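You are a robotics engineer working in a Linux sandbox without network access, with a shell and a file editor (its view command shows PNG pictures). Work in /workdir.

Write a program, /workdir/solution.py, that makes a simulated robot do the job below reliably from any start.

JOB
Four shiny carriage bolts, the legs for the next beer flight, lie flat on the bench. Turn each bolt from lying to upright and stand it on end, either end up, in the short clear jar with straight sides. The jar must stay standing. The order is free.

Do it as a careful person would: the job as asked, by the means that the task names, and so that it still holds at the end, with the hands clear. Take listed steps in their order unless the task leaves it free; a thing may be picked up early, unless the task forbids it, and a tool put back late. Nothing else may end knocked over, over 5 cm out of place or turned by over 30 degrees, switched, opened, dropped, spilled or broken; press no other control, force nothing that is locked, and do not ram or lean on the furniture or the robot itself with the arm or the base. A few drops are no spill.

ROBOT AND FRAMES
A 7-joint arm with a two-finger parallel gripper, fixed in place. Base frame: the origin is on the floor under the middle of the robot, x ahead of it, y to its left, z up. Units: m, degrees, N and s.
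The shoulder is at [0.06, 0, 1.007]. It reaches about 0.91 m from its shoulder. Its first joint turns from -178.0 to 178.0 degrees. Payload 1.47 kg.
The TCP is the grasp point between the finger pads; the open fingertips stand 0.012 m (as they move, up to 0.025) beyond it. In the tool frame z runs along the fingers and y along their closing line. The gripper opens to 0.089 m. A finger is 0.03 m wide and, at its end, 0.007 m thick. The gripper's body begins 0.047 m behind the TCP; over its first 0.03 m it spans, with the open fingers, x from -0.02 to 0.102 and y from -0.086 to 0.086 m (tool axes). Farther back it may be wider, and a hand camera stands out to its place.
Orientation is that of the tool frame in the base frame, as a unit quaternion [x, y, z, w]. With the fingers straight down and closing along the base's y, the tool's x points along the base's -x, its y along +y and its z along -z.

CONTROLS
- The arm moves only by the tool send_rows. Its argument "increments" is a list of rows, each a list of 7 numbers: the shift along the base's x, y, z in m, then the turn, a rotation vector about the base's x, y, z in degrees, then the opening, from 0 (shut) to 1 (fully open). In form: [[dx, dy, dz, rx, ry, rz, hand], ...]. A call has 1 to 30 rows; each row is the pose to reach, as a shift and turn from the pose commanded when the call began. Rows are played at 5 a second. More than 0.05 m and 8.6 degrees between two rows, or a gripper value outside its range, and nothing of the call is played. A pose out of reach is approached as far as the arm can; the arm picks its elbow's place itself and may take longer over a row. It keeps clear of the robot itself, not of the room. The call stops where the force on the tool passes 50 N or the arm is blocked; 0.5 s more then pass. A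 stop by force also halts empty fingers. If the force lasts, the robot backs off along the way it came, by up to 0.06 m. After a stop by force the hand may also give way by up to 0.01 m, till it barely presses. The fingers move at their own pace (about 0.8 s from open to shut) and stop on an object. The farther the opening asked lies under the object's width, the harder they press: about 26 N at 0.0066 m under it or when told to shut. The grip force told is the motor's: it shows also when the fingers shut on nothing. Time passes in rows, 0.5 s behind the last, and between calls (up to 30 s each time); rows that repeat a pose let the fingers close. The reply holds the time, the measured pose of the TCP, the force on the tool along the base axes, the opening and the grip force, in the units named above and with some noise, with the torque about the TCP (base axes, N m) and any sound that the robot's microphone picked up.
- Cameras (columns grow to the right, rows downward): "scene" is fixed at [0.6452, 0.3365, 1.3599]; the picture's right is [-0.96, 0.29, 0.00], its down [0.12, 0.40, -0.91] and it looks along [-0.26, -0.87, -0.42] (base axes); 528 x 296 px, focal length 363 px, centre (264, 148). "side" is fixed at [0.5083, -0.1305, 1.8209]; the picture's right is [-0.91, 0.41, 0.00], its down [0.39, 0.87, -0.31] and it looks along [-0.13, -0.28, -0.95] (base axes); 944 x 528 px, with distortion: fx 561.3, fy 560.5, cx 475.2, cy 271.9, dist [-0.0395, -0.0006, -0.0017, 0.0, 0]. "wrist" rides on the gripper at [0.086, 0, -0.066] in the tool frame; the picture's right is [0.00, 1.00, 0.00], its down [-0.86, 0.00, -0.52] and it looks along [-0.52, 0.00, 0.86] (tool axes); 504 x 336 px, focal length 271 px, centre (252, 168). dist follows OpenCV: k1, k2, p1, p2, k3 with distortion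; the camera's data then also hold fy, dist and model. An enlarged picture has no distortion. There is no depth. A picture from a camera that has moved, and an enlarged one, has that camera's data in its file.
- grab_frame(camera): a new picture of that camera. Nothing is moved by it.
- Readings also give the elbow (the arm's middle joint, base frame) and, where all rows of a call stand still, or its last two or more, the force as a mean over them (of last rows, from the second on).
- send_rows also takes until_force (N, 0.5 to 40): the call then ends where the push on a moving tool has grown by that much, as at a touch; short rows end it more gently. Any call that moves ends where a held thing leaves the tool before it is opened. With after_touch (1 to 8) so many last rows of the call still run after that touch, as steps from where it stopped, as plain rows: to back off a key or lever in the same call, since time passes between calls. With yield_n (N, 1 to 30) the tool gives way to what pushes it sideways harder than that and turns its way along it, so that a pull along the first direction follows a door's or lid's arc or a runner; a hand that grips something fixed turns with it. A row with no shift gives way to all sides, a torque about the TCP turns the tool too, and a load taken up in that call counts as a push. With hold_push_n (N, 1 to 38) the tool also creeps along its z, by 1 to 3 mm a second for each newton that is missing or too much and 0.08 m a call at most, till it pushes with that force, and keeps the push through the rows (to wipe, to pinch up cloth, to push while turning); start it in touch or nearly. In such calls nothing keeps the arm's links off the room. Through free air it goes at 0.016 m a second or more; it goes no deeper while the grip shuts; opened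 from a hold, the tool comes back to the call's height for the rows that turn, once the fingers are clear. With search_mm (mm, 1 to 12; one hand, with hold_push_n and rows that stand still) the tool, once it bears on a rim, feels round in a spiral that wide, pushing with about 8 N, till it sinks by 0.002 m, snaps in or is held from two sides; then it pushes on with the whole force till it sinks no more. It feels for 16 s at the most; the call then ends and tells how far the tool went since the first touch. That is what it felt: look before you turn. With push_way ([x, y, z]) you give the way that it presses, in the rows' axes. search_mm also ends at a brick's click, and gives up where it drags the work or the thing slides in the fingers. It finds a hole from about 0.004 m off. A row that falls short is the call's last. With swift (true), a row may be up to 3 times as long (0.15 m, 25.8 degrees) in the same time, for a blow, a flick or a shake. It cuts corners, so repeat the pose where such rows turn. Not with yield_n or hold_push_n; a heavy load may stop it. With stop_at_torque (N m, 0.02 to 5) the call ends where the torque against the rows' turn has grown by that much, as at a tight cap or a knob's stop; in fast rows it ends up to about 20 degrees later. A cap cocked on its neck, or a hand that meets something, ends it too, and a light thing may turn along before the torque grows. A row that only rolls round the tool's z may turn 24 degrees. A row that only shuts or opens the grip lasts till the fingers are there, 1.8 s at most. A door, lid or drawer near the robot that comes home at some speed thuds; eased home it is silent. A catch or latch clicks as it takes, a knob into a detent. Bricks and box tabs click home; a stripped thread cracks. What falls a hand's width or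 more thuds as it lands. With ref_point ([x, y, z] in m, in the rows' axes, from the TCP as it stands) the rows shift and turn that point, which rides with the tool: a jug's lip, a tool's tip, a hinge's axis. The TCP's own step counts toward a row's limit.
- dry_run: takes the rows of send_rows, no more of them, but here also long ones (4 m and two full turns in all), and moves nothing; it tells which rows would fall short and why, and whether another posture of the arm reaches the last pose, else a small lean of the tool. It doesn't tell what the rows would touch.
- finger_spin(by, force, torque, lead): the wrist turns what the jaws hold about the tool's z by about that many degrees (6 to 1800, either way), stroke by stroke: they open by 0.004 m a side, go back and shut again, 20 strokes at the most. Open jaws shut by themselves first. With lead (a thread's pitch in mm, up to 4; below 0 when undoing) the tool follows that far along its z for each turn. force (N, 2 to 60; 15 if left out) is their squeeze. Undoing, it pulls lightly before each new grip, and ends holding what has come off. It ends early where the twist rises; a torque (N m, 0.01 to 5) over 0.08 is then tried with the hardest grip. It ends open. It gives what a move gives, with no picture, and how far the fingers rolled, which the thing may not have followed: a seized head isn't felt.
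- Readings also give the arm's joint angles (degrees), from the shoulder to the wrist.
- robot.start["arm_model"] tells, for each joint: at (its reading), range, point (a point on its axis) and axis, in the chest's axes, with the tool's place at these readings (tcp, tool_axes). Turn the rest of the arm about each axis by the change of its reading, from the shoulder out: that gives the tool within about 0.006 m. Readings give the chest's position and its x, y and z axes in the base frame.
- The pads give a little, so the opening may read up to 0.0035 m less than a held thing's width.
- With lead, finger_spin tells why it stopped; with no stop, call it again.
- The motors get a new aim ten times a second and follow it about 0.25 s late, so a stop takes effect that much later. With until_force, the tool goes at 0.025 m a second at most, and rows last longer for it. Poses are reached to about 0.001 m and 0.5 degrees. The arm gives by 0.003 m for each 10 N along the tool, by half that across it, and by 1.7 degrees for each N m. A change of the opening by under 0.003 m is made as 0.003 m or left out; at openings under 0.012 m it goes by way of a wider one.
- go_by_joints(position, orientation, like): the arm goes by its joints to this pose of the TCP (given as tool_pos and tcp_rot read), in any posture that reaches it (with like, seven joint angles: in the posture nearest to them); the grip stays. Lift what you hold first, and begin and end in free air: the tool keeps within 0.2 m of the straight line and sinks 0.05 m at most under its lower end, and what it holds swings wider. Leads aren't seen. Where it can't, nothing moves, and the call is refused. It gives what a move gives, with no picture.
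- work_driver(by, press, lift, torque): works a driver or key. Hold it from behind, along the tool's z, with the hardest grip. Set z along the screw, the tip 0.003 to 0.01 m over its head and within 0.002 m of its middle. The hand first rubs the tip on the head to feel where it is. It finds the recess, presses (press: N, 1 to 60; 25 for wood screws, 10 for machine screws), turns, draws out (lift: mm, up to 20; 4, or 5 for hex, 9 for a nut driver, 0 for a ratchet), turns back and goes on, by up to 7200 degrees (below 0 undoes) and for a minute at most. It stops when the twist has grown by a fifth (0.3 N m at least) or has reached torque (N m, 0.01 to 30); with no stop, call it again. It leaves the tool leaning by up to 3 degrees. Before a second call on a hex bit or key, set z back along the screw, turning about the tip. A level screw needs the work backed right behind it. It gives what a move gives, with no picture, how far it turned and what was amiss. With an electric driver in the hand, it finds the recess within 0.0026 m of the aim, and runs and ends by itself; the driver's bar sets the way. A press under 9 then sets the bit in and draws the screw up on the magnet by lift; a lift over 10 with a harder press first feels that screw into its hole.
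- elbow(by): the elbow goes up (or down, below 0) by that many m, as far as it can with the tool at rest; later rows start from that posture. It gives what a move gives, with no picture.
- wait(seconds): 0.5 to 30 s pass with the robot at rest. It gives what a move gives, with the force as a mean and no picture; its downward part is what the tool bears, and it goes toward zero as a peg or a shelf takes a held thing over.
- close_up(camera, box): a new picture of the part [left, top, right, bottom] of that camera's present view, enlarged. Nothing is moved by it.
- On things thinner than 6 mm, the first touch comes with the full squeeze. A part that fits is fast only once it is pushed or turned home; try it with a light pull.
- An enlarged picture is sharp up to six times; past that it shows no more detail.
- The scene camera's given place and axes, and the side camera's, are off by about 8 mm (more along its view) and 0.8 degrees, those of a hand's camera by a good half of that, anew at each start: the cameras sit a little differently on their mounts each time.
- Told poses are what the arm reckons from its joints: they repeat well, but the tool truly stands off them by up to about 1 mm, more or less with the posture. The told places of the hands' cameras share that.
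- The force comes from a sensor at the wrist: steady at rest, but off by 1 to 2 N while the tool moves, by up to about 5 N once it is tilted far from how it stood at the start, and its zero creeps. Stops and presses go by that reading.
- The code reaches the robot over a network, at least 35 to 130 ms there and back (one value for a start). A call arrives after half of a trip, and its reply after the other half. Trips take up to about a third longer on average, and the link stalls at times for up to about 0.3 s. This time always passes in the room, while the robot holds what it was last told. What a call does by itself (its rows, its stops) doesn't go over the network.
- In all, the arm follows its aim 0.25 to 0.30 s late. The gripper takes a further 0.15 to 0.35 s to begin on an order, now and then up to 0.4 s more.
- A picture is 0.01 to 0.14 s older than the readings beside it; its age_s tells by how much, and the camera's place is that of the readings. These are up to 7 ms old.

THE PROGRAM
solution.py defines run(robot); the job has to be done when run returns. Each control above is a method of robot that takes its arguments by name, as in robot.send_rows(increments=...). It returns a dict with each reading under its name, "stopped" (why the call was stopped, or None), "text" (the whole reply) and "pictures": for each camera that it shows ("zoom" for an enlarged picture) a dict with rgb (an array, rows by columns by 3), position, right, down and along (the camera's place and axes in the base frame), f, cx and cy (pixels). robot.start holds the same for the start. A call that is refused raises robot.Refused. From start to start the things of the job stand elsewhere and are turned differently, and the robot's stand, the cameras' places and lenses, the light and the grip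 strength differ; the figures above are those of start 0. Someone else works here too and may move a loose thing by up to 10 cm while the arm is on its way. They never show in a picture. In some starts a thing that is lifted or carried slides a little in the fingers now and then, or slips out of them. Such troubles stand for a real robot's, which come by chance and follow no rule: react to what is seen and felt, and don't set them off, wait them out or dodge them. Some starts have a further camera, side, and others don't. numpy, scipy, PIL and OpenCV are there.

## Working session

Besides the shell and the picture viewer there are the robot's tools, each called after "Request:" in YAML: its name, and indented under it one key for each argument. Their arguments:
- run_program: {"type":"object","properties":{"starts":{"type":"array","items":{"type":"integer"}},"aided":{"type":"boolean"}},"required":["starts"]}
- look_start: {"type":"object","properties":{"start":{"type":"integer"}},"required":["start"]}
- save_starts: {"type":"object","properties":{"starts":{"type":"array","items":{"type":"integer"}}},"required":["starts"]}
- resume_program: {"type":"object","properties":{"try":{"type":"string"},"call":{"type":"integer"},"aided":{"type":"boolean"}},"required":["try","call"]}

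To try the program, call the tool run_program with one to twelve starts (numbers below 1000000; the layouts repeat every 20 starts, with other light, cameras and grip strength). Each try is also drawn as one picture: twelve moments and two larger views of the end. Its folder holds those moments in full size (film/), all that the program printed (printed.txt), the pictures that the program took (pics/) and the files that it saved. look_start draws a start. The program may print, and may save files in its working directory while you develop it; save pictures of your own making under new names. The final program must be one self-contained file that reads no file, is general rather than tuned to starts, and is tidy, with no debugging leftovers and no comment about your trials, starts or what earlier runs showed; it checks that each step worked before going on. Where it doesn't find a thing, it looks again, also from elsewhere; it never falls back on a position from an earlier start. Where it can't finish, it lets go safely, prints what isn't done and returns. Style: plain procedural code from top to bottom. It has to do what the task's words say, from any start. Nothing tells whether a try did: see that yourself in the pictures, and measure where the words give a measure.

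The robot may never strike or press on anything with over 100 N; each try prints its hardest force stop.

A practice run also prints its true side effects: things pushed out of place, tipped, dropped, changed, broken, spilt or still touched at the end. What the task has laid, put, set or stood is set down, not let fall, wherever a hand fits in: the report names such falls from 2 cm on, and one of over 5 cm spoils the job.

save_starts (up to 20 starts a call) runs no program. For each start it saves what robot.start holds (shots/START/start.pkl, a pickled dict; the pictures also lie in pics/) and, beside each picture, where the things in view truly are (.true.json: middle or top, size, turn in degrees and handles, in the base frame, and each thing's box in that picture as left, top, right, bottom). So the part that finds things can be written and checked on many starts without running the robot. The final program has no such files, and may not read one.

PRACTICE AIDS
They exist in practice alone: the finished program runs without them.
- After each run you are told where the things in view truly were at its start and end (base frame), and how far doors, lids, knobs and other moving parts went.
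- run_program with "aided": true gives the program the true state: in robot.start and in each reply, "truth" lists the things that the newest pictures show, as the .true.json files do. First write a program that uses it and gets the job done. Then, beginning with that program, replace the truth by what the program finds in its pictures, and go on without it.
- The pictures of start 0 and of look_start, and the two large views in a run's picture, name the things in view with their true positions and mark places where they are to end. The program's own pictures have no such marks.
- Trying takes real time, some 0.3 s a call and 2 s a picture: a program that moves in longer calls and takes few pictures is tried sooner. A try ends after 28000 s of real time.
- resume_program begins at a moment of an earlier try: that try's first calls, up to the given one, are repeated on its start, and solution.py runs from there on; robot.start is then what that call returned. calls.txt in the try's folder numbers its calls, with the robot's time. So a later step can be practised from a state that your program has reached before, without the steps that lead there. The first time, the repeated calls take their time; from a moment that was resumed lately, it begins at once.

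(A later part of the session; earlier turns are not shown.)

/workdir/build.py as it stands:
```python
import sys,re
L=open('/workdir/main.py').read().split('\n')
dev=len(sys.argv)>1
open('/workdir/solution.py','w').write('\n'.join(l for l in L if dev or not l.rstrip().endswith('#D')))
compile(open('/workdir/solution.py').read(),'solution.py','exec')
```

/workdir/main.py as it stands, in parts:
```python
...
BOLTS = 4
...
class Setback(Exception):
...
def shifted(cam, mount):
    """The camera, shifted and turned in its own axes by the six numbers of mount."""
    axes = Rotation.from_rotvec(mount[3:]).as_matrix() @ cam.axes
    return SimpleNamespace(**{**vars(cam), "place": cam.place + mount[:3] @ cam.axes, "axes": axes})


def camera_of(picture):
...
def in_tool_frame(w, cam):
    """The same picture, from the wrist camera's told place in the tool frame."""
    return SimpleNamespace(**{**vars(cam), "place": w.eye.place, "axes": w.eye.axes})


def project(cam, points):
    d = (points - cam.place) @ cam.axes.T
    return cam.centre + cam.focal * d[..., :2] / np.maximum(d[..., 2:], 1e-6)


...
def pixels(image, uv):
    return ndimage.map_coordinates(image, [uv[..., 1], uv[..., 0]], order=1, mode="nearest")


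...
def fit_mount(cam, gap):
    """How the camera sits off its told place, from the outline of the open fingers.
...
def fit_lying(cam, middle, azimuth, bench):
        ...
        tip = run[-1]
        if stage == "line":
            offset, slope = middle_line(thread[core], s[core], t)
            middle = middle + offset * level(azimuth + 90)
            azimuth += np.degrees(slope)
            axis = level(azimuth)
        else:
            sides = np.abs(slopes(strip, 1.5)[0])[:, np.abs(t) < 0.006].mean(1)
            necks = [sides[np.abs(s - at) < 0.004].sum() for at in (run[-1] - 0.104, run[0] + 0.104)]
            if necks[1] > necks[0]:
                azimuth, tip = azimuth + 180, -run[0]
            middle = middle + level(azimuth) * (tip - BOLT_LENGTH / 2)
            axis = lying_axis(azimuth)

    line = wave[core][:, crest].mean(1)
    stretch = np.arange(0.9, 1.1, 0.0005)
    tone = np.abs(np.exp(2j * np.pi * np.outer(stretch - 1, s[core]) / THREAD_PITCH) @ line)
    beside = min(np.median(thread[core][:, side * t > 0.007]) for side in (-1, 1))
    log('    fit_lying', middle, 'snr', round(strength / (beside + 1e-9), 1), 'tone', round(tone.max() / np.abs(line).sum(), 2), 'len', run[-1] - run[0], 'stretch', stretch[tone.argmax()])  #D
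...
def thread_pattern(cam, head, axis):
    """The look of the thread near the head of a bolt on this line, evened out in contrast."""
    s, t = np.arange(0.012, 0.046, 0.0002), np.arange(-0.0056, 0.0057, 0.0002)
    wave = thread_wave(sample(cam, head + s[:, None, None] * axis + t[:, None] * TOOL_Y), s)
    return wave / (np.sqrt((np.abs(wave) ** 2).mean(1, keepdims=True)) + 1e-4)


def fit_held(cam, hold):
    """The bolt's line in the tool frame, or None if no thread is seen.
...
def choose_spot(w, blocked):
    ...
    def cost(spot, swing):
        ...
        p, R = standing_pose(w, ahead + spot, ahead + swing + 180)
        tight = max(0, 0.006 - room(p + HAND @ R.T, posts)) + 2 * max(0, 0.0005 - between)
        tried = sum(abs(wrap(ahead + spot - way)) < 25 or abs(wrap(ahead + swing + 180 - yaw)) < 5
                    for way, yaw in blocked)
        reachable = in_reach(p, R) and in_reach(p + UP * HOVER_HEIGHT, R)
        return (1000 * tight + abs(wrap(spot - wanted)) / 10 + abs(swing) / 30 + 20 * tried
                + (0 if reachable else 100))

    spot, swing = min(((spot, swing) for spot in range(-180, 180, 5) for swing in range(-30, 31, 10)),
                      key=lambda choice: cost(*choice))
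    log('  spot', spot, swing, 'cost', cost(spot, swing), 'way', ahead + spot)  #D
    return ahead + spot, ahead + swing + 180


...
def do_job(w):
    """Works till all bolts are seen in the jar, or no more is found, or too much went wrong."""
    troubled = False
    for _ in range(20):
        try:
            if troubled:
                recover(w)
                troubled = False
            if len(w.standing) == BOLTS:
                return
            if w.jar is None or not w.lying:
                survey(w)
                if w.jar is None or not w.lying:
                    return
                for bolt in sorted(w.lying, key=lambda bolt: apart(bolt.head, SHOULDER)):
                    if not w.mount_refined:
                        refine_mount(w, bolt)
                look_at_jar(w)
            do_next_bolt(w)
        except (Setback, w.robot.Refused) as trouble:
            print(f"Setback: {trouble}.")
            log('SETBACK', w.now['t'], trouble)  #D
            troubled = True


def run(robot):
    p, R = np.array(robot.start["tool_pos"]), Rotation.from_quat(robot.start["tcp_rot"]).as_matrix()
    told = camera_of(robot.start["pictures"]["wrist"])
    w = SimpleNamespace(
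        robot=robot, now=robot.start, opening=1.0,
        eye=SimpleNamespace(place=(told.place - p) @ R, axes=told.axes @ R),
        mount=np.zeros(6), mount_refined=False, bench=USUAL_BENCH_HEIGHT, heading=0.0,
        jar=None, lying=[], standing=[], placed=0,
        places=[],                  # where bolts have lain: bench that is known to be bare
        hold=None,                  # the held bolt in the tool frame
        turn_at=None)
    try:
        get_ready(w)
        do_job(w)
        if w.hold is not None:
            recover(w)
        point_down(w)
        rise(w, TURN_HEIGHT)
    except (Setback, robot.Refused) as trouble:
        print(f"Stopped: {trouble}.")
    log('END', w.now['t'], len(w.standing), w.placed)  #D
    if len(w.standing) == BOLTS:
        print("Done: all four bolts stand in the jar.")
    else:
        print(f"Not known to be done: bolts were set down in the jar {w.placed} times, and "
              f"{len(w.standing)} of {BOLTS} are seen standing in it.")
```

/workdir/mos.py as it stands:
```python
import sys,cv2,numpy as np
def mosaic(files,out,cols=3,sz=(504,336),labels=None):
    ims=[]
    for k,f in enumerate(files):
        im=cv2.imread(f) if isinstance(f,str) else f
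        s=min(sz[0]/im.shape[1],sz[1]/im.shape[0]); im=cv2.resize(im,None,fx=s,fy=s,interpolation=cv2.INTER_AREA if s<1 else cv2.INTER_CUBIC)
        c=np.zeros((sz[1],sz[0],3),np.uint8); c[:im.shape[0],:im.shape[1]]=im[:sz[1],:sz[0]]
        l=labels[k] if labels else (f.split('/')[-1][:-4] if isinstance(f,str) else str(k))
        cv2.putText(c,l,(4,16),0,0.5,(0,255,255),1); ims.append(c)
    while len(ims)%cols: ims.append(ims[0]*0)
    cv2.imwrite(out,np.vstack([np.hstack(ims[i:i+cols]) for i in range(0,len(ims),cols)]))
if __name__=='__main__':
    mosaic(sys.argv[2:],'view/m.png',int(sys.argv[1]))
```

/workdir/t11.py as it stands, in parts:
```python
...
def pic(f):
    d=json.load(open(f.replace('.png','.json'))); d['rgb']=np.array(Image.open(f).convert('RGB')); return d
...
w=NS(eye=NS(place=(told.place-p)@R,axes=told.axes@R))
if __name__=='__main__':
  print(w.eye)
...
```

```bash
cd /workdir && python3 - <<'E'
import pickle
print({tuple(pickle.load(open(f'shots/{s}/start.pkl','rb'))['chest position']) for s in range(20)})
s=open('main.py').read()
def rep(a,b):
    global s
    assert s.count(a)==1,(s.count(a),a)
    s=s.replace(a,b)
rep('''            necks = [sides[np.abs(s - at) < 0.004].sum() for at in (run[-1] - 0.104, run[0] + 0.104)]
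''','''            necks = [sides[np.abs(s - at) < 0.004].sum()
                     for at in (run[-1] - 0.104, run[0] + 0.104)]
''')
rep('''    spot, swing = min(((spot, swing) for spot in range(-180, 180, 5) for swing in range(-30, 31, 10)),
                      key=lambda choice: cost(*choice))
''','''    choices = [(spot, swing) for spot in range(-180, 180, 5) for swing in range(-30, 31, 10)]
    spot, swing = min(choices, key=lambda choice: cost(*choice))
''')
rep('''            if len(w.standing) == BOLTS:
                return
            if w.jar is None''','''            if len(w.standing) == BOLTS and not w.lying:
                return
            if w.jar is None''')
rep('''    if len(w.standing) == BOLTS:
        print("Done''','''    if len(w.standing) == BOLTS and not w.lying:
        print("Done''')
rep('''        print(f"Not known to be done: bolts were set down in the jar {w.placed} times, and "
              f"{len(w.standing)} of {BOLTS} are seen standing in it.")''','''        print(f"Not known to be done: {len(w.standing)} of {BOLTS} bolts are seen standing in the "
              f"jar, {w.placed} were set down in it, and {len(w.lying)} are known to lie about.")''')
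open('main.py','w').write(s)
E
python3 build.py; cp main.py main_v4.py; awk 'length>100{print FILENAME": "FNR": "length}' solution.py; sed -n '/^# -* the job/,$p' solution.py
```

```text
{(0.0001, -0.0, 1.0071), (-0.0, -0.0001, 1.007), (-0.0, 0.0, 1.0068), (0.0001, -0.0001, 1.0071), (0.0, -0.0, 1.0069), (0.0002, 0.0001, 1.0069), (0.0001, -0.0001, 1.007), (-0.0001, 0.0001, 1.007), (0.0002, -0.0001, 1.0071), (0.0002, 0.0001, 1.007), (-0.0002, -0.0, 1.0069), (0.0, 0.0001, 1.0069), (-0.0001, 0.0002, 1.0071), (0.0001, 0.0002, 1.0071), (0.0, 0.0001, 1.007), (0.0, -0.0001, 1.0071), (0.0, -0.0001, 1.0068), (0.0, -0.0001, 1.0069)}
# ---------------------------------------------------------------- the job

def do_next_bolt(w):
    """Takes the bolt with the most room at its head to the jar, or to a better place."""
    bolt = max(w.lying, key=lambda bolt: min(head_grip(w, bolt).room, 0.05)
               - 0.01 * apart(bolt.head, w.jar))
    w.lying = [other for other in w.lying if other is not bolt]
    w.opening = OPEN_GAP / FULL_GAP
    if abs(w.now["joint angles"][2]) > 20:      # the elbow has wandered to one side
        take_plain_posture(w)
    bolt = look_at_bolt(w, bolt)
    grip = head_grip(w, bolt)
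    if grip.room < 0.008:
        shift_bolt(w, bolt)
        return
    pick_up(w, bolt, grip)
    stand_in_jar(w, bolt.head)
    for aside in (0.0, 0.06, -0.06):
        look_at_jar(w, aside)
        if len(w.standing) >= min(w.placed, BOLTS):
            break


def recover(w):
    """After a setback: gets the hand up and empty. A bolt still held is laid down."""
    if not holding(w):
        w.hold = None
        set_gap(w, OPEN_GAP)
    point_down(w)
    if w.hold is not None:
        lay_down(w)
    take_plain_posture(w)
    w.lying = []
    if w.jar is not None:
        look_at_jar(w)


def do_job(w):
    """Works till all bolts are seen in the jar, or no more is found, or too much went wrong."""
    troubled = False
    for _ in range(20):
        try:
            if troubled:
                recover(w)
                troubled = False
            if len(w.standing) == BOLTS and not w.lying:
                return
            if w.jar is None or not w.lying:
                survey(w)
                if w.jar is None or not w.lying:
                    return
                for bolt in sorted(w.lying, key=lambda bolt: apart(bolt.head, SHOULDER)):
                    if not w.mount_refined:
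                        refine_mount(w, bolt)
                look_at_jar(w)
            do_next_bolt(w)
        except (Setback, w.robot.Refused) as trouble:
            print(f"Setback: {trouble}.")
            troubled = True


def run(robot):
    p, R = np.array(robot.start["tool_pos"]), Rotation.from_quat(robot.start["tcp_rot"]).as_matrix()
    told = camera_of(robot.start["pictures"]["wrist"])
    w = SimpleNamespace(
        robot=robot, now=robot.start, opening=1.0,
        eye=SimpleNamespace(place=(told.place - p) @ R, axes=told.axes @ R),
        mount=np.zeros(6), mount_refined=False, bench=USUAL_BENCH_HEIGHT, heading=0.0,
        jar=None, lying=[], standing=[], placed=0,
        places=[],                  # where bolts have lain: bench that is known to be bare
        hold=None,                  # the held bolt in the tool frame
        turn_at=None)
    try:
        get_ready(w)
        do_job(w)
        if w.hold is not None:
            recover(w)
        point_down(w)
        rise(w, TURN_HEIGHT)
    except (Setback, robot.Refused) as trouble:
        print(f"Stopped: {trouble}.")
    if len(w.standing) == BOLTS and not w.lying:
        print("Done: all four bolts stand in the jar.")
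    else:
        print(f"Not known to be done: {len(w.standing)} of {BOLTS} bolts are seen standing in the "
              f"jar, {w.placed} were set down in it, and {len(w.lying)} are known to lie about.")
```

Request:
run_program:
  starts: [116,117,118,119,100,101,102,103,104,105]

```text
start 116: the program ran to its end; ended at 359 s after 188 calls; force stops 0; side effects: none; picture: runs/020_start116/film.png
truly, at the start (base frame, m): new carriage bolt middle [0.638, -0.284, 0.868], turned -135.0 degrees; finish jar middle [0.479, -0.222, 0.902], turned -119.0 degrees; new carriage bolt middle [0.553, -0.369, 0.868], turned -135.0 degrees; new carriage bolt middle [0.369, -0.553, 0.868], turned -135.0 degrees; new carriage bolt middle [0.284, -0.638, 0.868], turned -135.0 degrees
truly, at the end (base frame, m): new carriage bolt middle [0.463, -0.221, 0.922], turned 19.0 degrees; finish jar middle [0.479, -0.222, 0.902], turned -119.0 degrees; new carriage bolt middle [0.483, -0.206, 0.922], turned -1.0 degrees; new carriage bolt middle [0.475, -0.238, 0.922], turned -11.0 degrees; new carriage bolt middle [0.495, -0.226, 0.922], turned -33.0 degrees
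truly, parts that move: second hold-down clamp turns from 0 (shut) to 90 (open) degrees: 0 at the start, 0 to 0 on the way, 0 at the end; start button slides from 0 (shut) to 3 (open) mm: -0 at the start, -0 to -0 on the way, -0 at the end; first hold-down clamp turns from 0 (shut) to 90 (open) degrees: 0 at the start, 0 to 0 on the way, 0 at the end; router power switch turns from 0 (shut) to 90 (open) degrees: 0 at the start, 0 to 0 on the way, 0 at the end; stop button slides from 0 (shut) to 5 (open) mm: 0 at the start, 0 to 0 on the way, 0 at the end; program dial turns from 0 (shut) to 90 (open) degrees: 0 at the start, 0 to 0 on the way, 0 at the end; top supply drawer slides from 0 (shut) to 360 (open) mm: 0 at the start, 0 to 0 on the way, 0 at the end; second clamp stud slides from 0 (shut) to 3 (open) mm: 0 at the start, 0 to 0 on the way, 0 at the end
Done: all four bolts stand in the jar.

start 117: the program ran to its end; ended at 291 s after 160 calls; force stops 0; side effects: none; picture: runs/020_start117/film.png
truly, at the start (base frame, m): new carriage bolt middle [0.602, -0.249, 0.868], turned -135.0 degrees; finish jar middle [0.476, -0.402, 0.902], turned 160.0 degrees; new carriage bolt middle [0.518, -0.334, 0.868], turned -135.0 degrees; new carriage bolt middle [0.334, -0.517, 0.868], turned -135.0 degrees; new carriage bolt middle [0.249, -0.602, 0.868], turned -135.0 degrees
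truly, at the end (base frame, m): new carriage bolt middle [0.472, -0.418, 0.922], turned -17.0 degrees; finish jar middle [0.476, -0.402, 0.902], turned 160.0 degrees; new carriage bolt middle [0.479, -0.386, 0.922], turned -26.0 degrees; new carriage bolt middle [0.491, -0.409, 0.922], turned -37.0 degrees; new carriage bolt middle [0.46, -0.397, 0.922], turned -4.0 degrees; start button middle [0.454, -0.659, 0.926], slid to -0.0 (shut 0.0, open 0.003); second hold-down clamp middle [0.62, -0.627, 0.948], turned to 0.0 degrees (shut 0.0, open 90.0); stop button middle [0.412, -0.701, 0.935], slid to 0.0 (shut 0.0, open 0.005); router power switch middle [0.499, -0.703, 0.932], turned to 0.0 degrees (shut 0.0, open 90.0); program dial middle [0.46, -0.742, 0.932], turned to 0.0 degrees (shut 0.0, open 90.0)
truly, parts that move: start button slides from 0 (shut) to 3 (open) mm: -0 at the start, -0 to -0 on the way, -0 at the end; second hold-down clamp turns from 0 (shut) to 90 (open) degrees: 0 at the start, 0 to 0 on the way, 0 at the end; stop button slides from 0 (shut) to 5 (open) mm: 0 at the start, 0 to 0 on the way, 0 at the end; first hold-down clamp turns from 0 (shut) to 90 (open) degrees: 0 at the start, 0 to 0 on the way, 0 at the end; router power switch turns from 0 (shut) to 90 (open) degrees: 0 at the start, 0 to 0 on the way, 0 at the end; program dial turns from 0 (shut) to 90 (open) degrees: 0 at the start, 0 to 0 on the way, 0 at the end; top supply drawer slides from 0 (shut) to 360 (open) mm: 0 at the start, 0 to 0 on the way, 0 at the end; router spindle slides from 0 (shut) to 67 (open) mm: 0 at the start, 0 to 0 on the way, 0 at the end
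Done: all four bolts stand in the jar.

start 118: the program ran to its end; ended at 284 s after 158 calls; force stops 0; side effects: none; picture: runs/020_start118/film.png
truly, at the start (base frame, m): new carriage bolt middle [0.567, -0.213, 0.868], turned -135.0 degrees; finish jar middle [0.338, -0.342, 0.902], turned -93.0 degrees; new carriage bolt middle [0.482, -0.298, 0.868], turned -135.0 degrees; new carriage bolt middle [0.298, -0.482, 0.868], turned -135.0 degrees; new carriage bolt middle [0.213, -0.567, 0.868], turned -135.0 degrees
truly, at the end (base frame, m): new carriage bolt middle [0.328, -0.355, 0.922], turned -37.0 degrees; finish jar middle [0.338, -0.342, 0.902], turned -93.0 degrees; new carriage bolt middle [0.324, -0.334, 0.922], turned -18.0 degrees; new carriage bolt middle [0.348, -0.33, 0.922], turned -38.0 degrees; new carriage bolt middle [0.351, -0.353, 0.922], turned -49.0 degrees; start button middle [0.419, -0.624, 0.926], slid to -0.0 (shut 0.0, open 0.003); stop button middle [0.376, -0.666, 0.935], slid to 0.0 (shut 0.0, open 0.005); second hold-down clamp middle [0.585, -0.592, 0.948], turned to 0.0 degrees (shut 0.0, open 90.0); router power switch middle [0.463, -0.668, 0.932], turned to 0.0 degrees (shut 0.0, open 90.0)
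truly, parts that move: start button slides from 0 (shut) to 3 (open) mm: -0 at the start, -0 to -0 on the way, -0 at the end; stop button slides from 0 (shut) to 5 (open) mm: 0 at the start, 0 to 0 on the way, 0 at the end; router power switch turns from 0 (shut) to 90 (open) degrees: 0 at the start, 0 to 0 on the way, 0 at the end; program dial turns from 0 (shut) to 90 (open) degrees: 0 at the start, 0 to 0 on the way, 0 at the end; second hold-down clamp turns from 0 (shut) to 90 (open) degrees: 0 at the start, 0 to 0 on the way, 0 at the end; first hold-down clamp turns from 0 (shut) to 90 (open) degrees: 0 at the start, 0 to 0 on the way, 0 at the end; inner cupboard door turns from 0 (shut) to 100 (open) degrees: 0 at the start, 0 to 0 on the way, 0 at the end
Done: all four bolts stand in the jar.

start 119: the program ran to its end; ended at 355 s after 191 calls; force stops 0; side effects: none; picture: runs/020_start119/film.png
truly, at the start (base frame, m): new carriage bolt middle [0.567, -0.213, 0.868], turned -135.0 degrees; finish jar middle [0.306, -0.38, 0.902], turned -77.0 degrees; new carriage bolt middle [0.482, -0.298, 0.868], turned -135.0 degrees; new carriage bolt middle [0.298, -0.482, 0.868], turned -135.0 degrees; new carriage bolt middle [0.214, -0.567, 0.868], turned -135.0 degrees
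truly, at the end (base frame, m): new carriage bolt middle [0.316, -0.392, 0.922], turned -63.0 degrees; finish jar middle [0.306, -0.38, 0.902], turned -77.0 degrees; new carriage bolt middle [0.294, -0.392, 0.922], turned -42.0 degrees; new carriage bolt middle [0.316, -0.369, 0.921], turned -54.0 degrees; new carriage bolt middle [0.291, -0.371, 0.922], turned -22.0 degrees; start button middle [0.419, -0.624, 0.926], slid to -0.0 (shut 0.0, open 0.003); stop button middle [0.376, -0.666, 0.935], slid to 0.0 (shut 0.0, open 0.005); router power switch middle [0.463, -0.668, 0.932], turned to 0.0 degrees (shut 0.0, open 90.0); second hold-down clamp middle [0.585, -0.592, 0.948], turned to 0.0 degrees (shut 0.0, open 90.0); program dial middle [0.425, -0.706, 0.932], turned to 0.0 degrees (shut 0.0, open 90.0)
truly, parts that move: start button slides from 0 (shut) to 3 (open) mm: -0 at the start, -0 to -0 on the way, -0 at the end; second hold-down clamp turns from 0 (shut) to 90 (open) degrees: 0 at the start, 0 to 0 on the way, 0 at the end; router power switch turns from 0 (shut) to 90 (open) degrees: 0 at the start, 0 to 0 on the way, 0 at the end; stop button slides from 0 (shut) to 5 (open) mm: 0 at the start, 0 to 0 on the way, 0 at the end; first hold-down clamp turns from 0 (shut) to 90 (open) degrees: 0 at the start, 0 to 0 on the way, 0 at the end; program dial turns from 0 (shut) to 90 (open) degrees: 0 at the start, 0 to 0 on the way, 0 at the end; inner cupboard door turns from 0 (shut) to 100 (open) degrees: 0 at the start, 0 to 0 on the way, 0 at the end; top supply drawer slides from 0 (shut) to 360 (open) mm: 0 at the start, 0 to 0 on the way, 0 at the end
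The bolt slid in the fingers on its way down; aiming it again.
The bolt slid in the fingers on its way down; aiming it again.
Done: all four bolts stand in the jar.

start 100: the program ran to its end; ended at 311 s after 171 calls; force stops 0; side effects: none; picture: runs/020_start100/film.png
truly, at the start (base frame, m): new carriage bolt middle [0.673, -0.249, 0.868], turned -135.0 degrees; finish jar middle [0.564, -0.433, 0.902], turned -24.0 degrees; new carriage bolt middle [0.588, -0.334, 0.868], turned -135.0 degrees; new carriage bolt middle [0.404, -0.517, 0.868], turned -135.0 degrees; new carriage bolt middle [0.32, -0.602, 0.868], turned -135.0 degrees
truly, at the end (base frame, m): new carriage bolt middle [0.56, -0.448, 0.922], turned -23.0 degrees; finish jar middle [0.564, -0.433, 0.902], turned -24.0 degrees; new carriage bolt middle [0.58, -0.435, 0.922], turned -21.0 degrees; new carriage bolt middle [0.548, -0.432, 0.922], turned 10.0 degrees; new carriage bolt middle [0.567, -0.417, 0.922], turned -11.0 degrees; start button middle [0.525, -0.659, 0.926], slid to -0.0 (shut 0.0, open 0.003); second hold-down clamp middle [0.691, -0.627, 0.948], turned to 0.0 degrees (shut 0.0, open 90.0); stop button middle [0.482, -0.701, 0.935], slid to 0.0 (shut 0.0, open 0.005); router power switch middle [0.569, -0.703, 0.932], turned to 0.0 degrees (shut 0.0, open 90.0); program dial middle [0.531, -0.742, 0.932], turned to 0.0 degrees (shut 0.0, open 90.0)
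truly, parts that move: start button slides from 0 (shut) to 3 (open) mm: -0 at the start, -0 to -0 on the way, -0 at the end; stop button slides from 0 (shut) to 5 (open) mm: 0 at the start, 0 to 0 on the way, 0 at the end; router power switch turns from 0 (shut) to 90 (open) degrees: 0 at the start, 0 to 0 on the way, 0 at the end; program dial turns from 0 (shut) to 90 (open) degrees: 0 at the start, 0 to 0 on the way, 0 at the end; second hold-down clamp turns from 0 (shut) to 90 (open) degrees: 0 at the start, 0 to 0 on the way, 0 at the end; first hold-down clamp turns from 0 (shut) to 90 (open) degrees: 0 at the start, 0 to 0 on the way, 0 at the end; router spindle slides from 0 (shut) to 67 (open) mm: 0 at the start, 0 to 0 on the way, 0 at the end; collet nut turns from 0 (shut) to 360 (open) degrees: 0 at the start, 0 to 0 on the way, 0 at the end
The bolt slid in the fingers on its way down; aiming it again.
The bolt slid in the fingers on its way down; aiming it again.
Done: all four bolts stand in the jar.

start 101: the program ran to its end; ended at 281 s after 156 calls; force stops 0; side effects: none; picture: runs/020_start101/film.png
truly, at the start (base frame, m): new carriage bolt middle [0.602, -0.249, 0.868], turned -135.0 degrees; finish jar middle [0.433, -0.177, 0.902], turned 88.0 degrees; new carriage bolt middle [0.518, -0.334, 0.868], turned -135.0 degrees; new carriage bolt middle [0.334, -0.517, 0.868], turned -135.0 degrees; new carriage bolt middle [0.249, -0.602, 0.868], turned -135.0 degrees
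truly, at the end (base frame, m): new carriage bolt middle [0.417, -0.175, 0.922], turned 4.0 degrees; finish jar middle [0.433, -0.177, 0.902], turned 88.0 degrees; new carriage bolt middle [0.437, -0.162, 0.922], turned -15.0 degrees; new carriage bolt middle [0.428, -0.194, 0.922], turned -15.0 degrees; new carriage bolt middle [0.448, -0.184, 0.922], turned -37.0 degrees
truly, parts that move: second hold-down clamp turns from 0 (shut) to 90 (open) degrees: 0 at the start, 0 to 0 on the way, 0 at the end; start button slides from 0 (shut) to 3 (open) mm: -0 at the start, -0 to -0 on the way, -0 at the end; router power switch turns from 0 (shut) to 90 (open) degrees: 0 at the start, 0 to 0 on the way, 0 at the end; stop button slides from 0 (shut) to 5 (open) mm: 0 at the start, 0 to 0 on the way, 0 at the end; program dial turns from 0 (shut) to 90 (open) degrees: 0 at the start, 0 to 0 on the way, 0 at the end; second clamp stud slides from 0 (shut) to 3 (open) mm: 0 at the start, 0 to 0 on the way, 0 at the end
Done: all four bolts stand in the jar.

start 102: the program ran to its end; ended at 351 s after 189 calls; force stops 0; side effects: none; picture: runs/020_start102/film.png
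truly, at the start (base frame, m): new carriage bolt middle [0.602, -0.178, 0.868], turned -135.0 degrees; finish jar middle [0.443, -0.166, 0.902], turned 106.0 degrees; new carriage bolt middle [0.518, -0.263, 0.868], turned -135.0 degrees; new carriage bolt middle [0.334, -0.447, 0.868], turned -135.0 degrees; new carriage bolt middle [0.249, -0.532, 0.868], turned -135.0 degrees
truly, at the end (base frame, m): new carriage bolt middle [0.427, -0.164, 0.922], turned 9.0 degrees; finish jar middle [0.443, -0.166, 0.902], turned 106.0 degrees; new carriage bolt middle [0.446, -0.15, 0.922], turned 0.0 degrees; new carriage bolt middle [0.44, -0.183, 0.922], turned -12.0 degrees; new carriage bolt middle [0.459, -0.172, 0.922], turned -32.0 degrees
truly, parts that move: start button slides from 0 (shut) to 3 (open) mm: -0 at the start, -0 to -0 on the way, -0 at the end; second hold-down clamp turns from 0 (shut) to 90 (open) degrees: 0 at the start, 0 to 0 on the way, 0 at the end; stop button slides from 0 (shut) to 5 (open) mm: 0 at the start, 0 to 0 on the way, 0 at the end; router power switch turns from 0 (shut) to 90 (open) degrees: 0 at the start, 0 to 0 on the way, 0 at the end; program dial turns from 0 (shut) to 90 (open) degrees: 0 at the start, 0 to 0 on the way, 0 at the end; first hold-down clamp turns from 0 (shut) to 90 (open) degrees: 0 at the start, 0 to 0 on the way, 0 at the end; second clamp stud slides from 0 (shut) to 3 (open) mm: 0 at the start, 0 to 0 on the way, 0 at the end
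The bolt slid in the fingers on its way down; aiming it again.
The bolt slid in the fingers on its way down; aiming it again.
Done: all four bolts stand in the jar.

start 103: the program ran to its end; ended at 330 s after 176 calls; force stops 0; side effects: none; picture: runs/020_start103/film.png
truly, at the start (base frame, m): new carriage bolt middle [0.567, -0.213, 0.868], turned -135.0 degrees; finish jar middle [0.144, -0.449, 0.902], turned -86.0 degrees; new carriage bolt middle [0.482, -0.298, 0.868], turned -135.0 degrees; new carriage bolt middle [0.298, -0.482, 0.868], turned -135.0 degrees; new carriage bolt middle [0.214, -0.567, 0.868], turned -135.0 degrees
truly, at the end (base frame, m): new carriage bolt middle [0.151, -0.464, 0.922], turned -65.0 degrees; finish jar middle [0.144, -0.449, 0.902], turned -86.0 degrees; new carriage bolt middle [0.129, -0.456, 0.922], turned -64.0 degrees; new carriage bolt middle [0.136, -0.434, 0.922], turned -53.0 degrees; new carriage bolt middle [0.159, -0.442, 0.922], turned -64.0 degrees; stop button middle [0.376, -0.666, 0.935], slid to 0.0 (shut 0.0, open 0.005); start button middle [0.419, -0.624, 0.926], slid to -0.0 (shut 0.0, open 0.003)
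truly, parts that move: start button slides from 0 (shut) to 3 (open) mm: -0 at the start, -0 to -0 on the way, -0 at the end; stop button slides from 0 (shut) to 5 (open) mm: 0 at the start, 0 to 0 on the way, 0 at the end; router power switch turns from 0 (shut) to 90 (open) degrees: 0 at the start, 0 to 0 on the way, 0 at the end; program dial turns from 0 (shut) to 90 (open) degrees: 0 at the start, 0 to 0 on the way, 0 at the end; second hold-down clamp turns from 0 (shut) to 90 (open) degrees: 0 at the start, 0 to 0 on the way, 0 at the end; first hold-down clamp turns from 0 (shut) to 90 (open) degrees: 0 at the start, 0 to 0 on the way, 0 at the end; inner cupboard door turns from 0 (shut) to 100 (open) degrees: 0 at the start, 0 to 0 on the way, 0 at the end; drill chuck turns from 0 (shut) to 360 (open) degrees: 0 at the start, 0 to 0 on the way, 0 at the end
Done: all four bolts stand in the jar.

start 104: the program ran to its end; ended at 281 s after 158 calls; force stops 0; side effects: none; picture: runs/020_start104/film.png
truly, at the start (base frame, m): new carriage bolt middle [0.638, -0.213, 0.868], turned -135.0 degrees; finish jar middle [0.489, -0.431, 0.902], turned -135.0 degrees; new carriage bolt middle [0.553, -0.298, 0.868], turned -135.0 degrees; new carriage bolt middle [0.369, -0.482, 0.868], turned -135.0 degrees; new carriage bolt middle [0.284, -0.567, 0.868], turned -135.0 degrees
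truly, at the end (base frame, m): new carriage bolt middle [0.504, -0.438, 0.922], turned -36.0 degrees; finish jar middle [0.489, -0.431, 0.902], turned -135.0 degrees; new carriage bolt middle [0.484, -0.447, 0.922], turned -16.0 degrees; new carriage bolt middle [0.472, -0.43, 0.922], turned -5.0 degrees; new carriage bolt middle [0.494, -0.416, 0.922], turned -16.0 degrees; start button middle [0.489, -0.624, 0.926], slid to -0.0 (shut 0.0, open 0.003); stop button middle [0.447, -0.666, 0.935], slid to 0.0 (shut 0.0, open 0.005); second hold-down clamp middle [0.656, -0.592, 0.948], turned to 0.0 degrees (shut 0.0, open 90.0); router power switch middle [0.534, -0.668, 0.932], turned to 0.0 degrees (shut 0.0, open 90.0); program dial middle [0.496, -0.706, 0.932], turned to 0.0 degrees (shut 0.0, open 90.0)
truly, parts that move: start button slides from 0 (shut) to 3 (open) mm: -0 at the start, -0 to -0 on the way, -0 at the end; stop button slides from 0 (shut) to 5 (open) mm: 0 at the start, 0 to 0 on the way, 0 at the end; router power switch turns from 0 (shut) to 90 (open) degrees: 0 at the start, 0 to 0 on the way, 0 at the end; second hold-down clamp turns from 0 (shut) to 90 (open) degrees: 0 at the start, 0 to 0 on the way, 0 at the end; program dial turns from 0 (shut) to 90 (open) degrees: 0 at the start, 0 to 0 on the way, 0 at the end; first hold-down clamp turns from 0 (shut) to 90 (open) degrees: 0 at the start, 0 to 0 on the way, 0 at the end; inner cupboard door turns from 0 (shut) to 100 (open) degrees: 0 at the start, 0 to 0 on the way, 0 at the end; router spindle slides from 0 (shut) to 67 (open) mm: 0 at the start, 0 to 0 on the way, 0 at the end
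Done: all four bolts stand in the jar.

start 105: the program ran to its end; ended at 364 s after 195 calls; force stops 0; side effects: none; picture: runs/020_start105/film.png
truly, at the start (base frame, m): new carriage bolt middle [0.602, -0.178, 0.868], turned -135.0 degrees; finish jar middle [0.299, -0.313, 0.902], turned 62.0 degrees; new carriage bolt middle [0.518, -0.263, 0.868], turned -135.0 degrees; new carriage bolt middle [0.334, -0.447, 0.868], turned -135.0 degrees; new carriage bolt middle [0.249, -0.532, 0.868], turned -135.0 degrees
truly, at the end (base frame, m): new carriage bolt middle [0.309, -0.326, 0.922], turned -76.0 degrees; finish jar middle [0.299, -0.313, 0.902], turned 62.0 degrees; new carriage bolt middle [0.288, -0.325, 0.922], turned -39.0 degrees; new carriage bolt middle [0.31, -0.301, 0.922], turned -33.0 degrees; new carriage bolt middle [0.285, -0.304, 0.922], turned -25.0 degrees; start button middle [0.454, -0.588, 0.926], slid to -0.0 (shut 0.0, open 0.003); stop button middle [0.412, -0.631, 0.935], slid to 0.0 (shut 0.0, open 0.005)
truly, parts that move: start button slides from 0 (shut) to 3 (open) mm: -0 at the start, -0 to -0 on the way, -0 at the end; second hold-down clamp turns from 0 (shut) to 90 (open) degrees: 0 at the start, 0 to 0 on the way, 0 at the end; stop button slides from 0 (shut) to 5 (open) mm: 0 at the start, 0 to 0 on the way, 0 at the end; router power switch turns from 0 (shut) to 90 (open) degrees: 0 at the start, 0 to 0 on the way, 0 at the end; program dial turns from 0 (shut) to 90 (open) degrees: 0 at the start, 0 to 0 on the way, 0 at the end; first hold-down clamp turns from 0 (shut) to 90 (open) degrees: 0 at the start, 0 to 0 on the way, 0 at the end; top supply drawer slides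 from 0 (shut) to 360 (open) mm: 0 at the start, 0 to 0 on the way, 0 at the end
Setback: it found no way there; nothing moved.
Done: all four bolts stand in the jar.
```

```bash
cd /workdir; grep -n -B4 -A6 "go_by_joints" runs/020_start105/calls.txt | sed -n 1,80p; cat > t16.py <<'E'
from t11 import *
for s in (119,100,102):
    run=f'runs/020_start{s}'
    Z=[(z,json.load(open(z))) for z in sorted(glob.glob(run+'/pics/*zoom.json'))]
    print(s,[(os.path.basename(z)[:3],round(j['position'][2],3)) for z,j in Z if abs(j['f']-Z[-1][1]['f'])<1e9 and j['along'][2]>-0.5])
E
python3 t16.py
```

```text
1:1 3.4 s go_by_joints
2-2 4.9 s send_rows
3-3 6.1 s send_rows
4-4 6.2 s grab_frame
5-5 9.0 s send_rows
6-6 10.1 s send_rows
7-7 10.2 s grab_frame
--
26-26 30.4 s send_rows
27-27 30.5 s grab_frame
28-28 30.6 s close_up
29-29 33.1 s send_rows
30:30 34.8 s go_by_joints
31-31 37.1 s send_rows
32-32 37.2 s grab_frame
33-33 37.3 s close_up
34-34 38.9 s send_rows
35-35 45.6 s send_rows
36-36 48.4 s send_rows
--
60-60 97.5 s send_rows
61-61 97.7 s grab_frame
62-62 97.8 s close_up
63-63 100.4 s send_rows
64:64 101.9 s go_by_joints
65-65 104.8 s send_rows
66-66 104.9 s grab_frame
67-67 105.0 s close_up
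68-68 107.0 s send_rows
69-69 113.7 s send_rows
70-70 116.4 s send_rows
--
94-94 164.7 s send_rows
95-95 164.8 s grab_frame
96-96 164.9 s close_up
97-97 167.5 s send_rows
98:98 169.1 s go_by_joints
99-99 171.9 s send_rows
100-100 172.0 s grab_frame
101-101 172.2 s close_up
102-102 174.1 s send_rows
103-103 180.8 s send_rows
104-104 183.5 s send_rows
--
129-129 235.9 s grab_frame
130-130 236.1 s close_up
131-131 238.6 s send_rows
132-132 240.2 s send_rows
133:133 241.8 s go_by_joints
134-134 244.8 s send_rows
135-135 244.9 s grab_frame
136-136 245.1 s close_up
137-137 248.0 s send_rows
138-138 250.6 s send_rows
139-139 250.8 s grab_frame
--
141-141 254.0 s send_rows
142-142 254.1 s grab_frame
143-143 254.2 s close_up
144-144 256.7 s send_rows
145:145 258.3 s go_by_joints
146-146 260.5 s send_rows
147-147 260.6 s grab_frame
148-148 260.8 s close_up
149-149 262.6 s send_rows
150-150 269.4 s send_rows
151-151 272.2 s send_rows
119 [('053', 1.065), ('056', 1.067), ('061', 0.936), ('095', 1.052), ('097', 1.046), ('103', 0.917), ('136', 1.068), ('138', 1.076), ('143', 0.945), ('194', 1.041), ('196', 1.037), ('200', 0.907), ('203', 1.039), ('205', 1.037), ('209', 0.909), ('211', 1.038), ('213', 1.039)]
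100 [('053', 1.067), ('056', 1.075), ('061', 0.945), ('064', 1.075), ('066', 1.079), ('071', 0.949), ('074', 1.079), ('076', 1.081), ('112', 1.054), ('114', 1.056), ('119', 0.926), ('150', 1.052), ('152', 1.047), ('157', 0.917), ('186', 1.041), ('188', 1.044), ('193', 0.913)]
102 [('053', 1.074), ('055', 1.074), ('061', 0.944), ('095', 1.052), ('097', 1.048), ('103', 0.916), ('134', 1.053), ('136', 1.048), ('141', 0.918), ('191', 1.043), ('193', 1.046), ('198', 0.915), ('200', 1.046), ('202', 1.048), ('207', 0.918), ('209', 1.048), ('211', 1.048)]
```

```bash
cd /workdir && A=runs/020_start119/pics; B=runs/020_start100/pics; C=runs/020_start102/pics; python3 mos.py 2 $A/196_zoom.png $A/200_zoom.png $B/056_zoom.png $B/061_zoom.png $C/193_zoom.png $C/198_zoom.png
```

```text
(no output)
```

View /workdir/view/m.png

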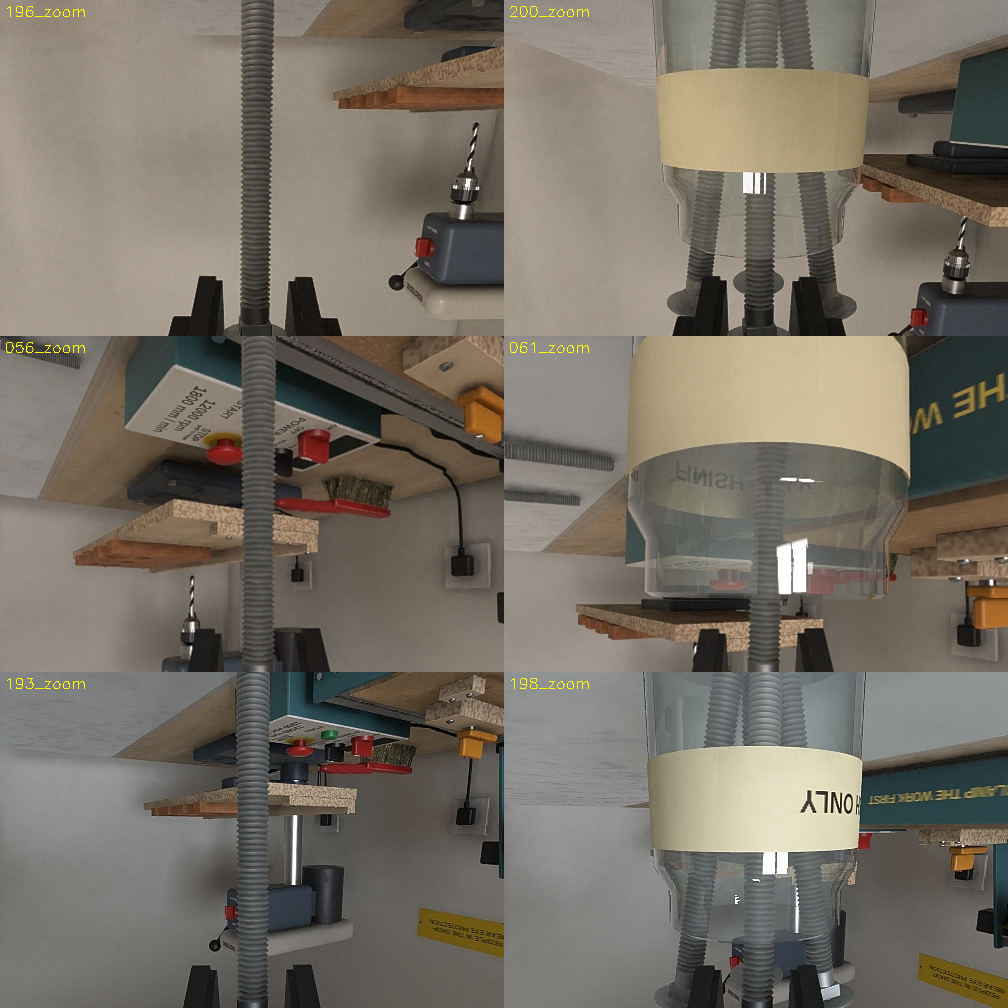

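```bash
cd /workdir && cat > t17.py <<'E'
from t11 import *
import cv2
def pairs(run):
    Z=[(z,json.load(open(z))) for z in sorted(glob.glob(run+'/pics/*zoom.json'))]
    Z=[(z,j) for z,j in Z if j['along'][2]>-0.5]
    return [(Z[i-1][0],z) for i,(z,j) in enumerate(Z) if j['position'][2]<0.97 and i and Z[i-1][1]['position'][2]>1.0]
def load(run):
    F=sorted(glob.glob(run+'/pics/*wrist.png'))
    p0=m.camera_of(pic(F[0]))
    mount=m.fit_mount(m.in_tool_frame(w,m.camera_of(pic(F[1]))),0.0888)
    if mount is None: mount=np.zeros(6)
    out=[]
    for a,b in pairs(run):
        ca,cb=[m.shifted(m.in_tool_frame(w,m.camera_of(pic(x.replace('.json','.png')))),mount) for x in (a,b)]
        h=NS(head=np.array([-0.0045,0,0.0165]),axis=np.array([np.sin(1.1),0,np.cos(1.1)]),gap=.022)
        for _ in range(2): h=m.fit_held(ca,h) or h
        out.append((run[5:]+' '+os.path.basename(b)[:3],ca,cb,h))
    return out
if __name__=='__main__':
    A=[x for run in sorted(glob.glob('runs/020_*')) for x in load(run)]
    pickle.dump(A,open('pairs020.pkl','wb'))
    ims=[]
    for n,ca,cb,h in A:
        P=m.thread_pattern(cb,h.head,h.axis)*m.thread_pattern(ca,h.head,h.axis).conj()
        c=P.mean(); parts=[P[i:i+34].mean() for i in range(0,170,34)]
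        print(n,'real %.2f abs %.2f ph %.0f'%(c.real,abs(c),np.degrees(np.angle(c))),[ '%.2f/%.0f'%(abs(q),np.degrees(np.angle(q))) for q in parts], '<<<' if c.real<0.5 else '')
        if c.real<0.5:
            s,t=np.arange(0.006,0.05,0.0001),np.arange(-0.008,0.008,0.0001)
            for cam in (ca,cb): ims.append(np.clip(1.4*m.pixels(cam.grey,m.project(cam,h.head+s[:,None,None]*h.axis+t[:,None]*m.TOOL_Y)),0,255).astype(np.uint8))
    while len(ims)%6: ims.append(ims[0]*0)
    Image.fromarray(np.vstack([np.hstack(ims[i:i+6]) for i in range(0,len(ims),6)])).save('view/m.png')
E
python3 t17.py
```

```text
020_start100 061 real -0.25 abs 0.62 ph 114 ['0.40/85', '0.63/99', '0.69/109', '0.75/127', '0.76/133'] <<<
020_start100 071 real 0.06 abs 0.30 ph -78 ['0.21/-34', '0.32/-25', '0.29/-78', '0.52/-113', '0.42/-91'] <<<
020_start100 119 real 0.75 abs 0.76 ph -8 ['0.79/-12', '0.90/-13', '0.60/-12', '0.67/-13', '0.87/7'] 
020_start100 157 real 0.86 abs 0.86 ph 1 ['0.97/-5', '0.88/-2', '0.82/4', '0.82/6', '0.85/1'] 
020_start100 193 real 0.68 abs 0.68 ph 3 ['0.81/11', '0.71/6', '0.84/0', '0.83/-0', '0.22/-6'] 
020_start101 061 real 0.81 abs 0.81 ph -4 ['0.97/-8', '0.92/-9', '0.68/14', '0.71/-6', '0.83/-6'] 
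020_start101 103 real 0.92 abs 0.92 ph -1 ['0.95/5', '0.97/-1', '0.94/-6', '0.90/-1', '0.84/-3'] 
020_start101 141 real 0.75 abs 0.76 ph -7 ['0.89/0', '0.77/-17', '0.77/-21', '0.75/-3', '0.68/4'] 
020_start101 177 real 0.87 abs 0.88 ph 9 ['0.94/21', '0.93/2', '0.87/3', '0.92/5', '0.78/14'] 
020_start102 061 real 0.84 abs 0.86 ph -12 ['0.86/-8', '0.88/-12', '0.75/-23', '0.90/-10', '0.94/-9'] 
020_start102 103 real 0.94 abs 0.94 ph -6 ['0.97/-3', '0.91/-13', '0.97/-5', '0.93/-6', '0.94/-1'] 
020_start102 141 real 0.82 abs 0.82 ph 0 ['0.96/-2', '0.79/-2', '0.76/-1', '0.78/2', '0.84/5'] 
020_start102 198 real -0.34 abs 0.62 ph 124 ['0.85/71', '0.71/103', '0.73/132', '0.76/160', '0.67/157'] <<<
020_start102 207 real -0.15 abs 0.36 ph 114 ['0.39/98', '0.40/109', '0.15/98', '0.39/124', '0.52/128'] <<<
020_start103 061 real 0.95 abs 0.95 ph -4 ['0.99/-6', '0.94/-5', '0.95/-3', '0.96/-4', '0.93/-3'] 
020_start103 102 real 0.91 abs 0.93 ph -10 ['0.97/-8', '0.93/-18', '0.94/-15', '0.91/-10', '0.89/-0'] 
020_start103 143 real 0.94 abs 0.94 ph -6 ['0.98/-6', '0.93/-7', '0.97/-4', '0.96/-8', '0.89/-4'] 
020_start103 199 real 0.88 abs 0.90 ph -11 ['0.96/-3', '0.94/-12', '0.85/-19', '0.92/-12', '0.84/-9'] 
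020_start104 061 real 0.66 abs 0.74 ph -26 ['0.79/-21', '0.54/-49', '0.68/-33', '0.90/-16', '0.83/-20'] 
020_start104 103 real 0.91 abs 0.91 ph -3 ['0.96/-1', '0.91/-11', '0.93/-8', '0.94/-3', '0.85/6'] 
020_start104 143 real 0.74 abs 0.77 ph -15 ['0.83/-9', '0.87/-8', '0.71/-18', '0.53/-29', '0.93/-15'] 
020_start104 180 real 0.67 abs 0.67 ph -6 ['0.87/1', '0.73/-16', '0.71/-18', '0.61/-9', '0.52/13'] 
020_start105 065 real 0.92 abs 0.92 ph -5 ['0.99/-3', '0.91/-11', '0.79/-10', '0.97/-3', '0.98/0'] 
020_start105 108 real 0.91 abs 0.91 ph 1 ['0.93/3', '0.95/0', '0.95/-3', '0.92/2', '0.80/6'] 
020_start105 149 real 0.96 abs 0.96 ph -2 ['0.97/-6', '0.98/-3', '0.95/0', '0.97/-5', '0.95/1'] 
020_start105 220 real 0.87 abs 0.88 ph 10 ['0.81/9', '0.88/6', '0.88/15', '0.91/8', '0.93/12'] 
020_start116 061 real 0.92 abs 0.92 ph -1 ['0.95/5', '0.91/-8', '0.94/-2', '0.92/0', '0.91/1'] 
020_start116 103 real 0.94 abs 0.94 ph 4 ['0.95/4', '0.93/3', '0.93/7', '0.95/3', '0.93/2'] 
020_start116 160 real 0.85 abs 0.85 ph 5 ['0.92/5', '0.85/3', '0.82/4', '0.86/6', '0.82/6'] 
020_start116 213 real 0.83 abs 0.83 ph 8 ['0.97/2', '0.95/3', '0.86/14', '0.75/14', '0.66/8'] 
020_start117 061 real 0.80 abs 0.84 ph -17 ['0.98/-19', '0.74/-9', '0.63/-22', '0.93/-20', '0.93/-14'] 
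020_start117 104 real 0.92 abs 0.92 ph -5 ['0.91/-5', '0.92/-6', '0.94/-6', '0.96/-3', '0.88/-3'] 
020_start117 142 real 0.73 abs 0.75 ph -12 ['0.89/-7', '0.73/-14', '0.91/-13', '0.56/-17', '0.65/-7'] 
020_start117 181 real 0.82 abs 0.82 ph -1 ['0.90/10', '0.82/-1', '0.76/-13', '0.92/4', '0.75/-9'] 
020_start118 061 real 0.89 abs 0.89 ph -0 ['0.99/0', '0.76/-4', '0.83/12', '0.96/-2', '0.95/-6'] 
020_start118 103 real 0.95 abs 0.95 ph 1 ['0.99/-0', '0.91/3', '0.96/2', '0.95/1', '0.94/-1'] 
020_start118 141 real 0.94 abs 0.94 ph 1 ['0.96/0', '0.94/-2', '0.94/2', '0.96/2', '0.90/2'] 
020_start118 179 real 0.91 abs 0.91 ph 3 ['0.92/2', '0.93/1', '0.97/-3', '0.95/0', '0.80/17'] 
020_start119 061 real 0.87 abs 0.87 ph -2 ['0.99/-4', '0.93/2', '0.62/1', '0.86/-4', '0.96/-3'] 
020_start119 103 real 0.94 abs 0.94 ph -4 ['0.97/-1', '0.95/-6', '0.91/-8', '0.96/-3', '0.93/-1'] 
020_start119 143 real 0.87 abs 0.87 ph -0 ['0.90/-2', '0.79/2', '0.90/-11', '0.92/2', '0.88/7'] 
020_start119 200 real -0.12 abs 0.82 ph -98 ['0.92/-131', '0.92/-107', '0.91/-98', '0.91/-84', '0.75/-63'] <<<
020_start119 209 real -0.57 abs 0.60 ph 161 ['0.84/116', '0.82/136', '0.75/167', '0.68/-171', '0.63/-140'] <<<
```

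View /workdir/view/m.png

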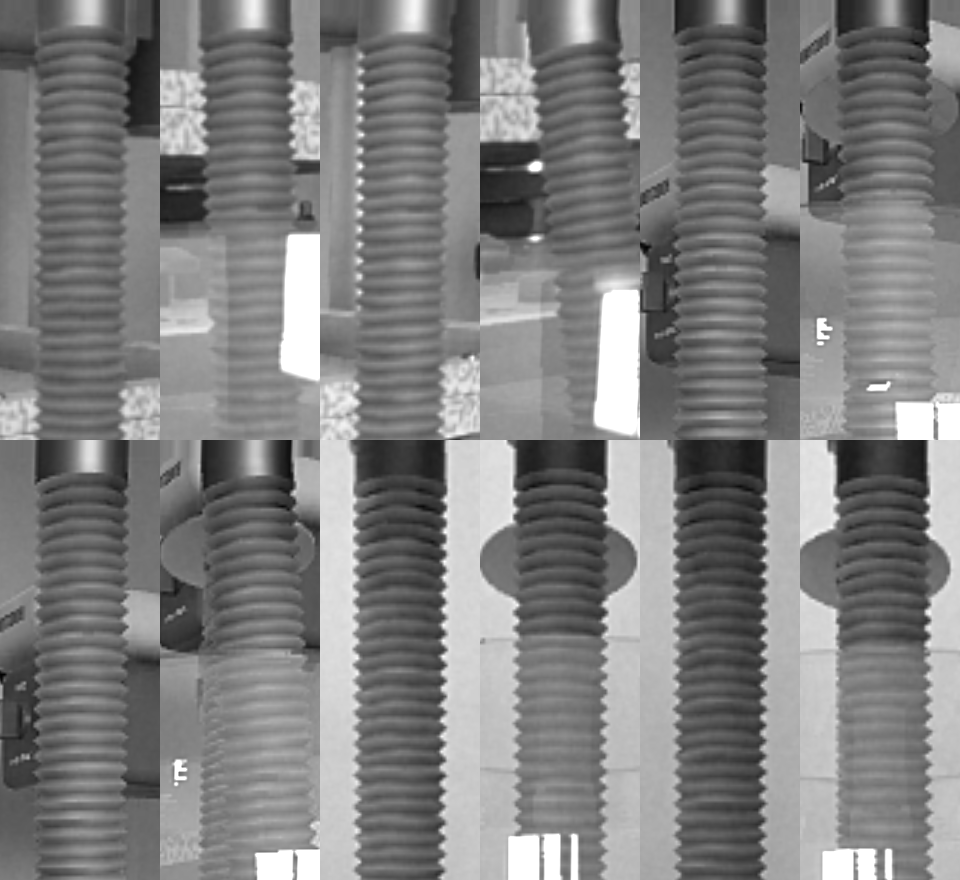

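```bash
cd /workdir && cat > t18.py <<'E'
from t11 import *
for s,ids in ((119,(194,196,203,205,211,213)),(100,(53,56,64,66,74,76)),(102,(191,193,200,202,209,211))):
    run=f'runs/020_start{s}'
    F=sorted(glob.glob(run+'/pics/*wrist.png'))
    mount=m.fit_mount(m.in_tool_frame(w,m.camera_of(pic(F[1]))),0.0888)
    if mount is None: mount=m.fit_mount(m.in_tool_frame(w,m.camera_of(pic(F[2]))),0.0888)
    h=NS(head=np.array([-0.0045,0,0.0165]),axis=np.array([np.sin(1.1),0,np.cos(1.1)]),gap=.022)
    for i in ids:
        ca=m.shifted(m.in_tool_frame(w,m.camera_of(pic(f'{run}/pics/{i:03d}_zoom.png'))),mount)
        for _ in range(2): h=m.fit_held(ca,h) or h
        print(s,i,(h.head*1000).round(1),'angle %.1f side %.3f'%(np.degrees(np.arctan2(h.axis[0],h.axis[2])),h.axis[1]))
E
python3 t18.py
```

```text
119 194 [-5.1  0.  18. ] angle 67.9 side 0.000
119 196 [-4.9  0.  17.4] angle 67.6 side 0.000
119 203 [-4.5  0.  16.6] angle 67.3 side 0.000
119 205 [-4.5  0.  16.6] angle 67.2 side 0.000
119 211 [-3.8  0.  14.8] angle 67.4 side 0.012
119 213 [-3.8  0.  14.8] angle 67.3 side 0.012
100 53 [-5.   0.2 17.5] angle 62.6 side 0.006
100 56 [-5.1 -0.2 17.7] angle 62.6 side 0.012
100 64 [-4.5 -0.2 16.5] angle 61.2 side 0.050
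100 66 [-4.5 -0.6 16.6] angle 61.3 side 0.056
100 74 [-4.9  0.2 17.2] angle 60.8 side 0.156
100 76 [-4.9  0.8 17.2] angle 60.8 side 0.145
102 191 [-4.8  0.2 17. ] angle 63.1 side 0.006
102 193 [-4.8  0.  17. ] angle 63.1 side 0.010
102 200 [-4.   0.  15.5] angle 62.5 side 0.034
102 202 [-3.9 -0.2 15.4] angle 62.5 side 0.038
102 209 [-4.  -0.2 15.6] angle 63.0 side 0.101
102 211 [-4.  -0.2 15.5] angle 62.9 side 0.100
```

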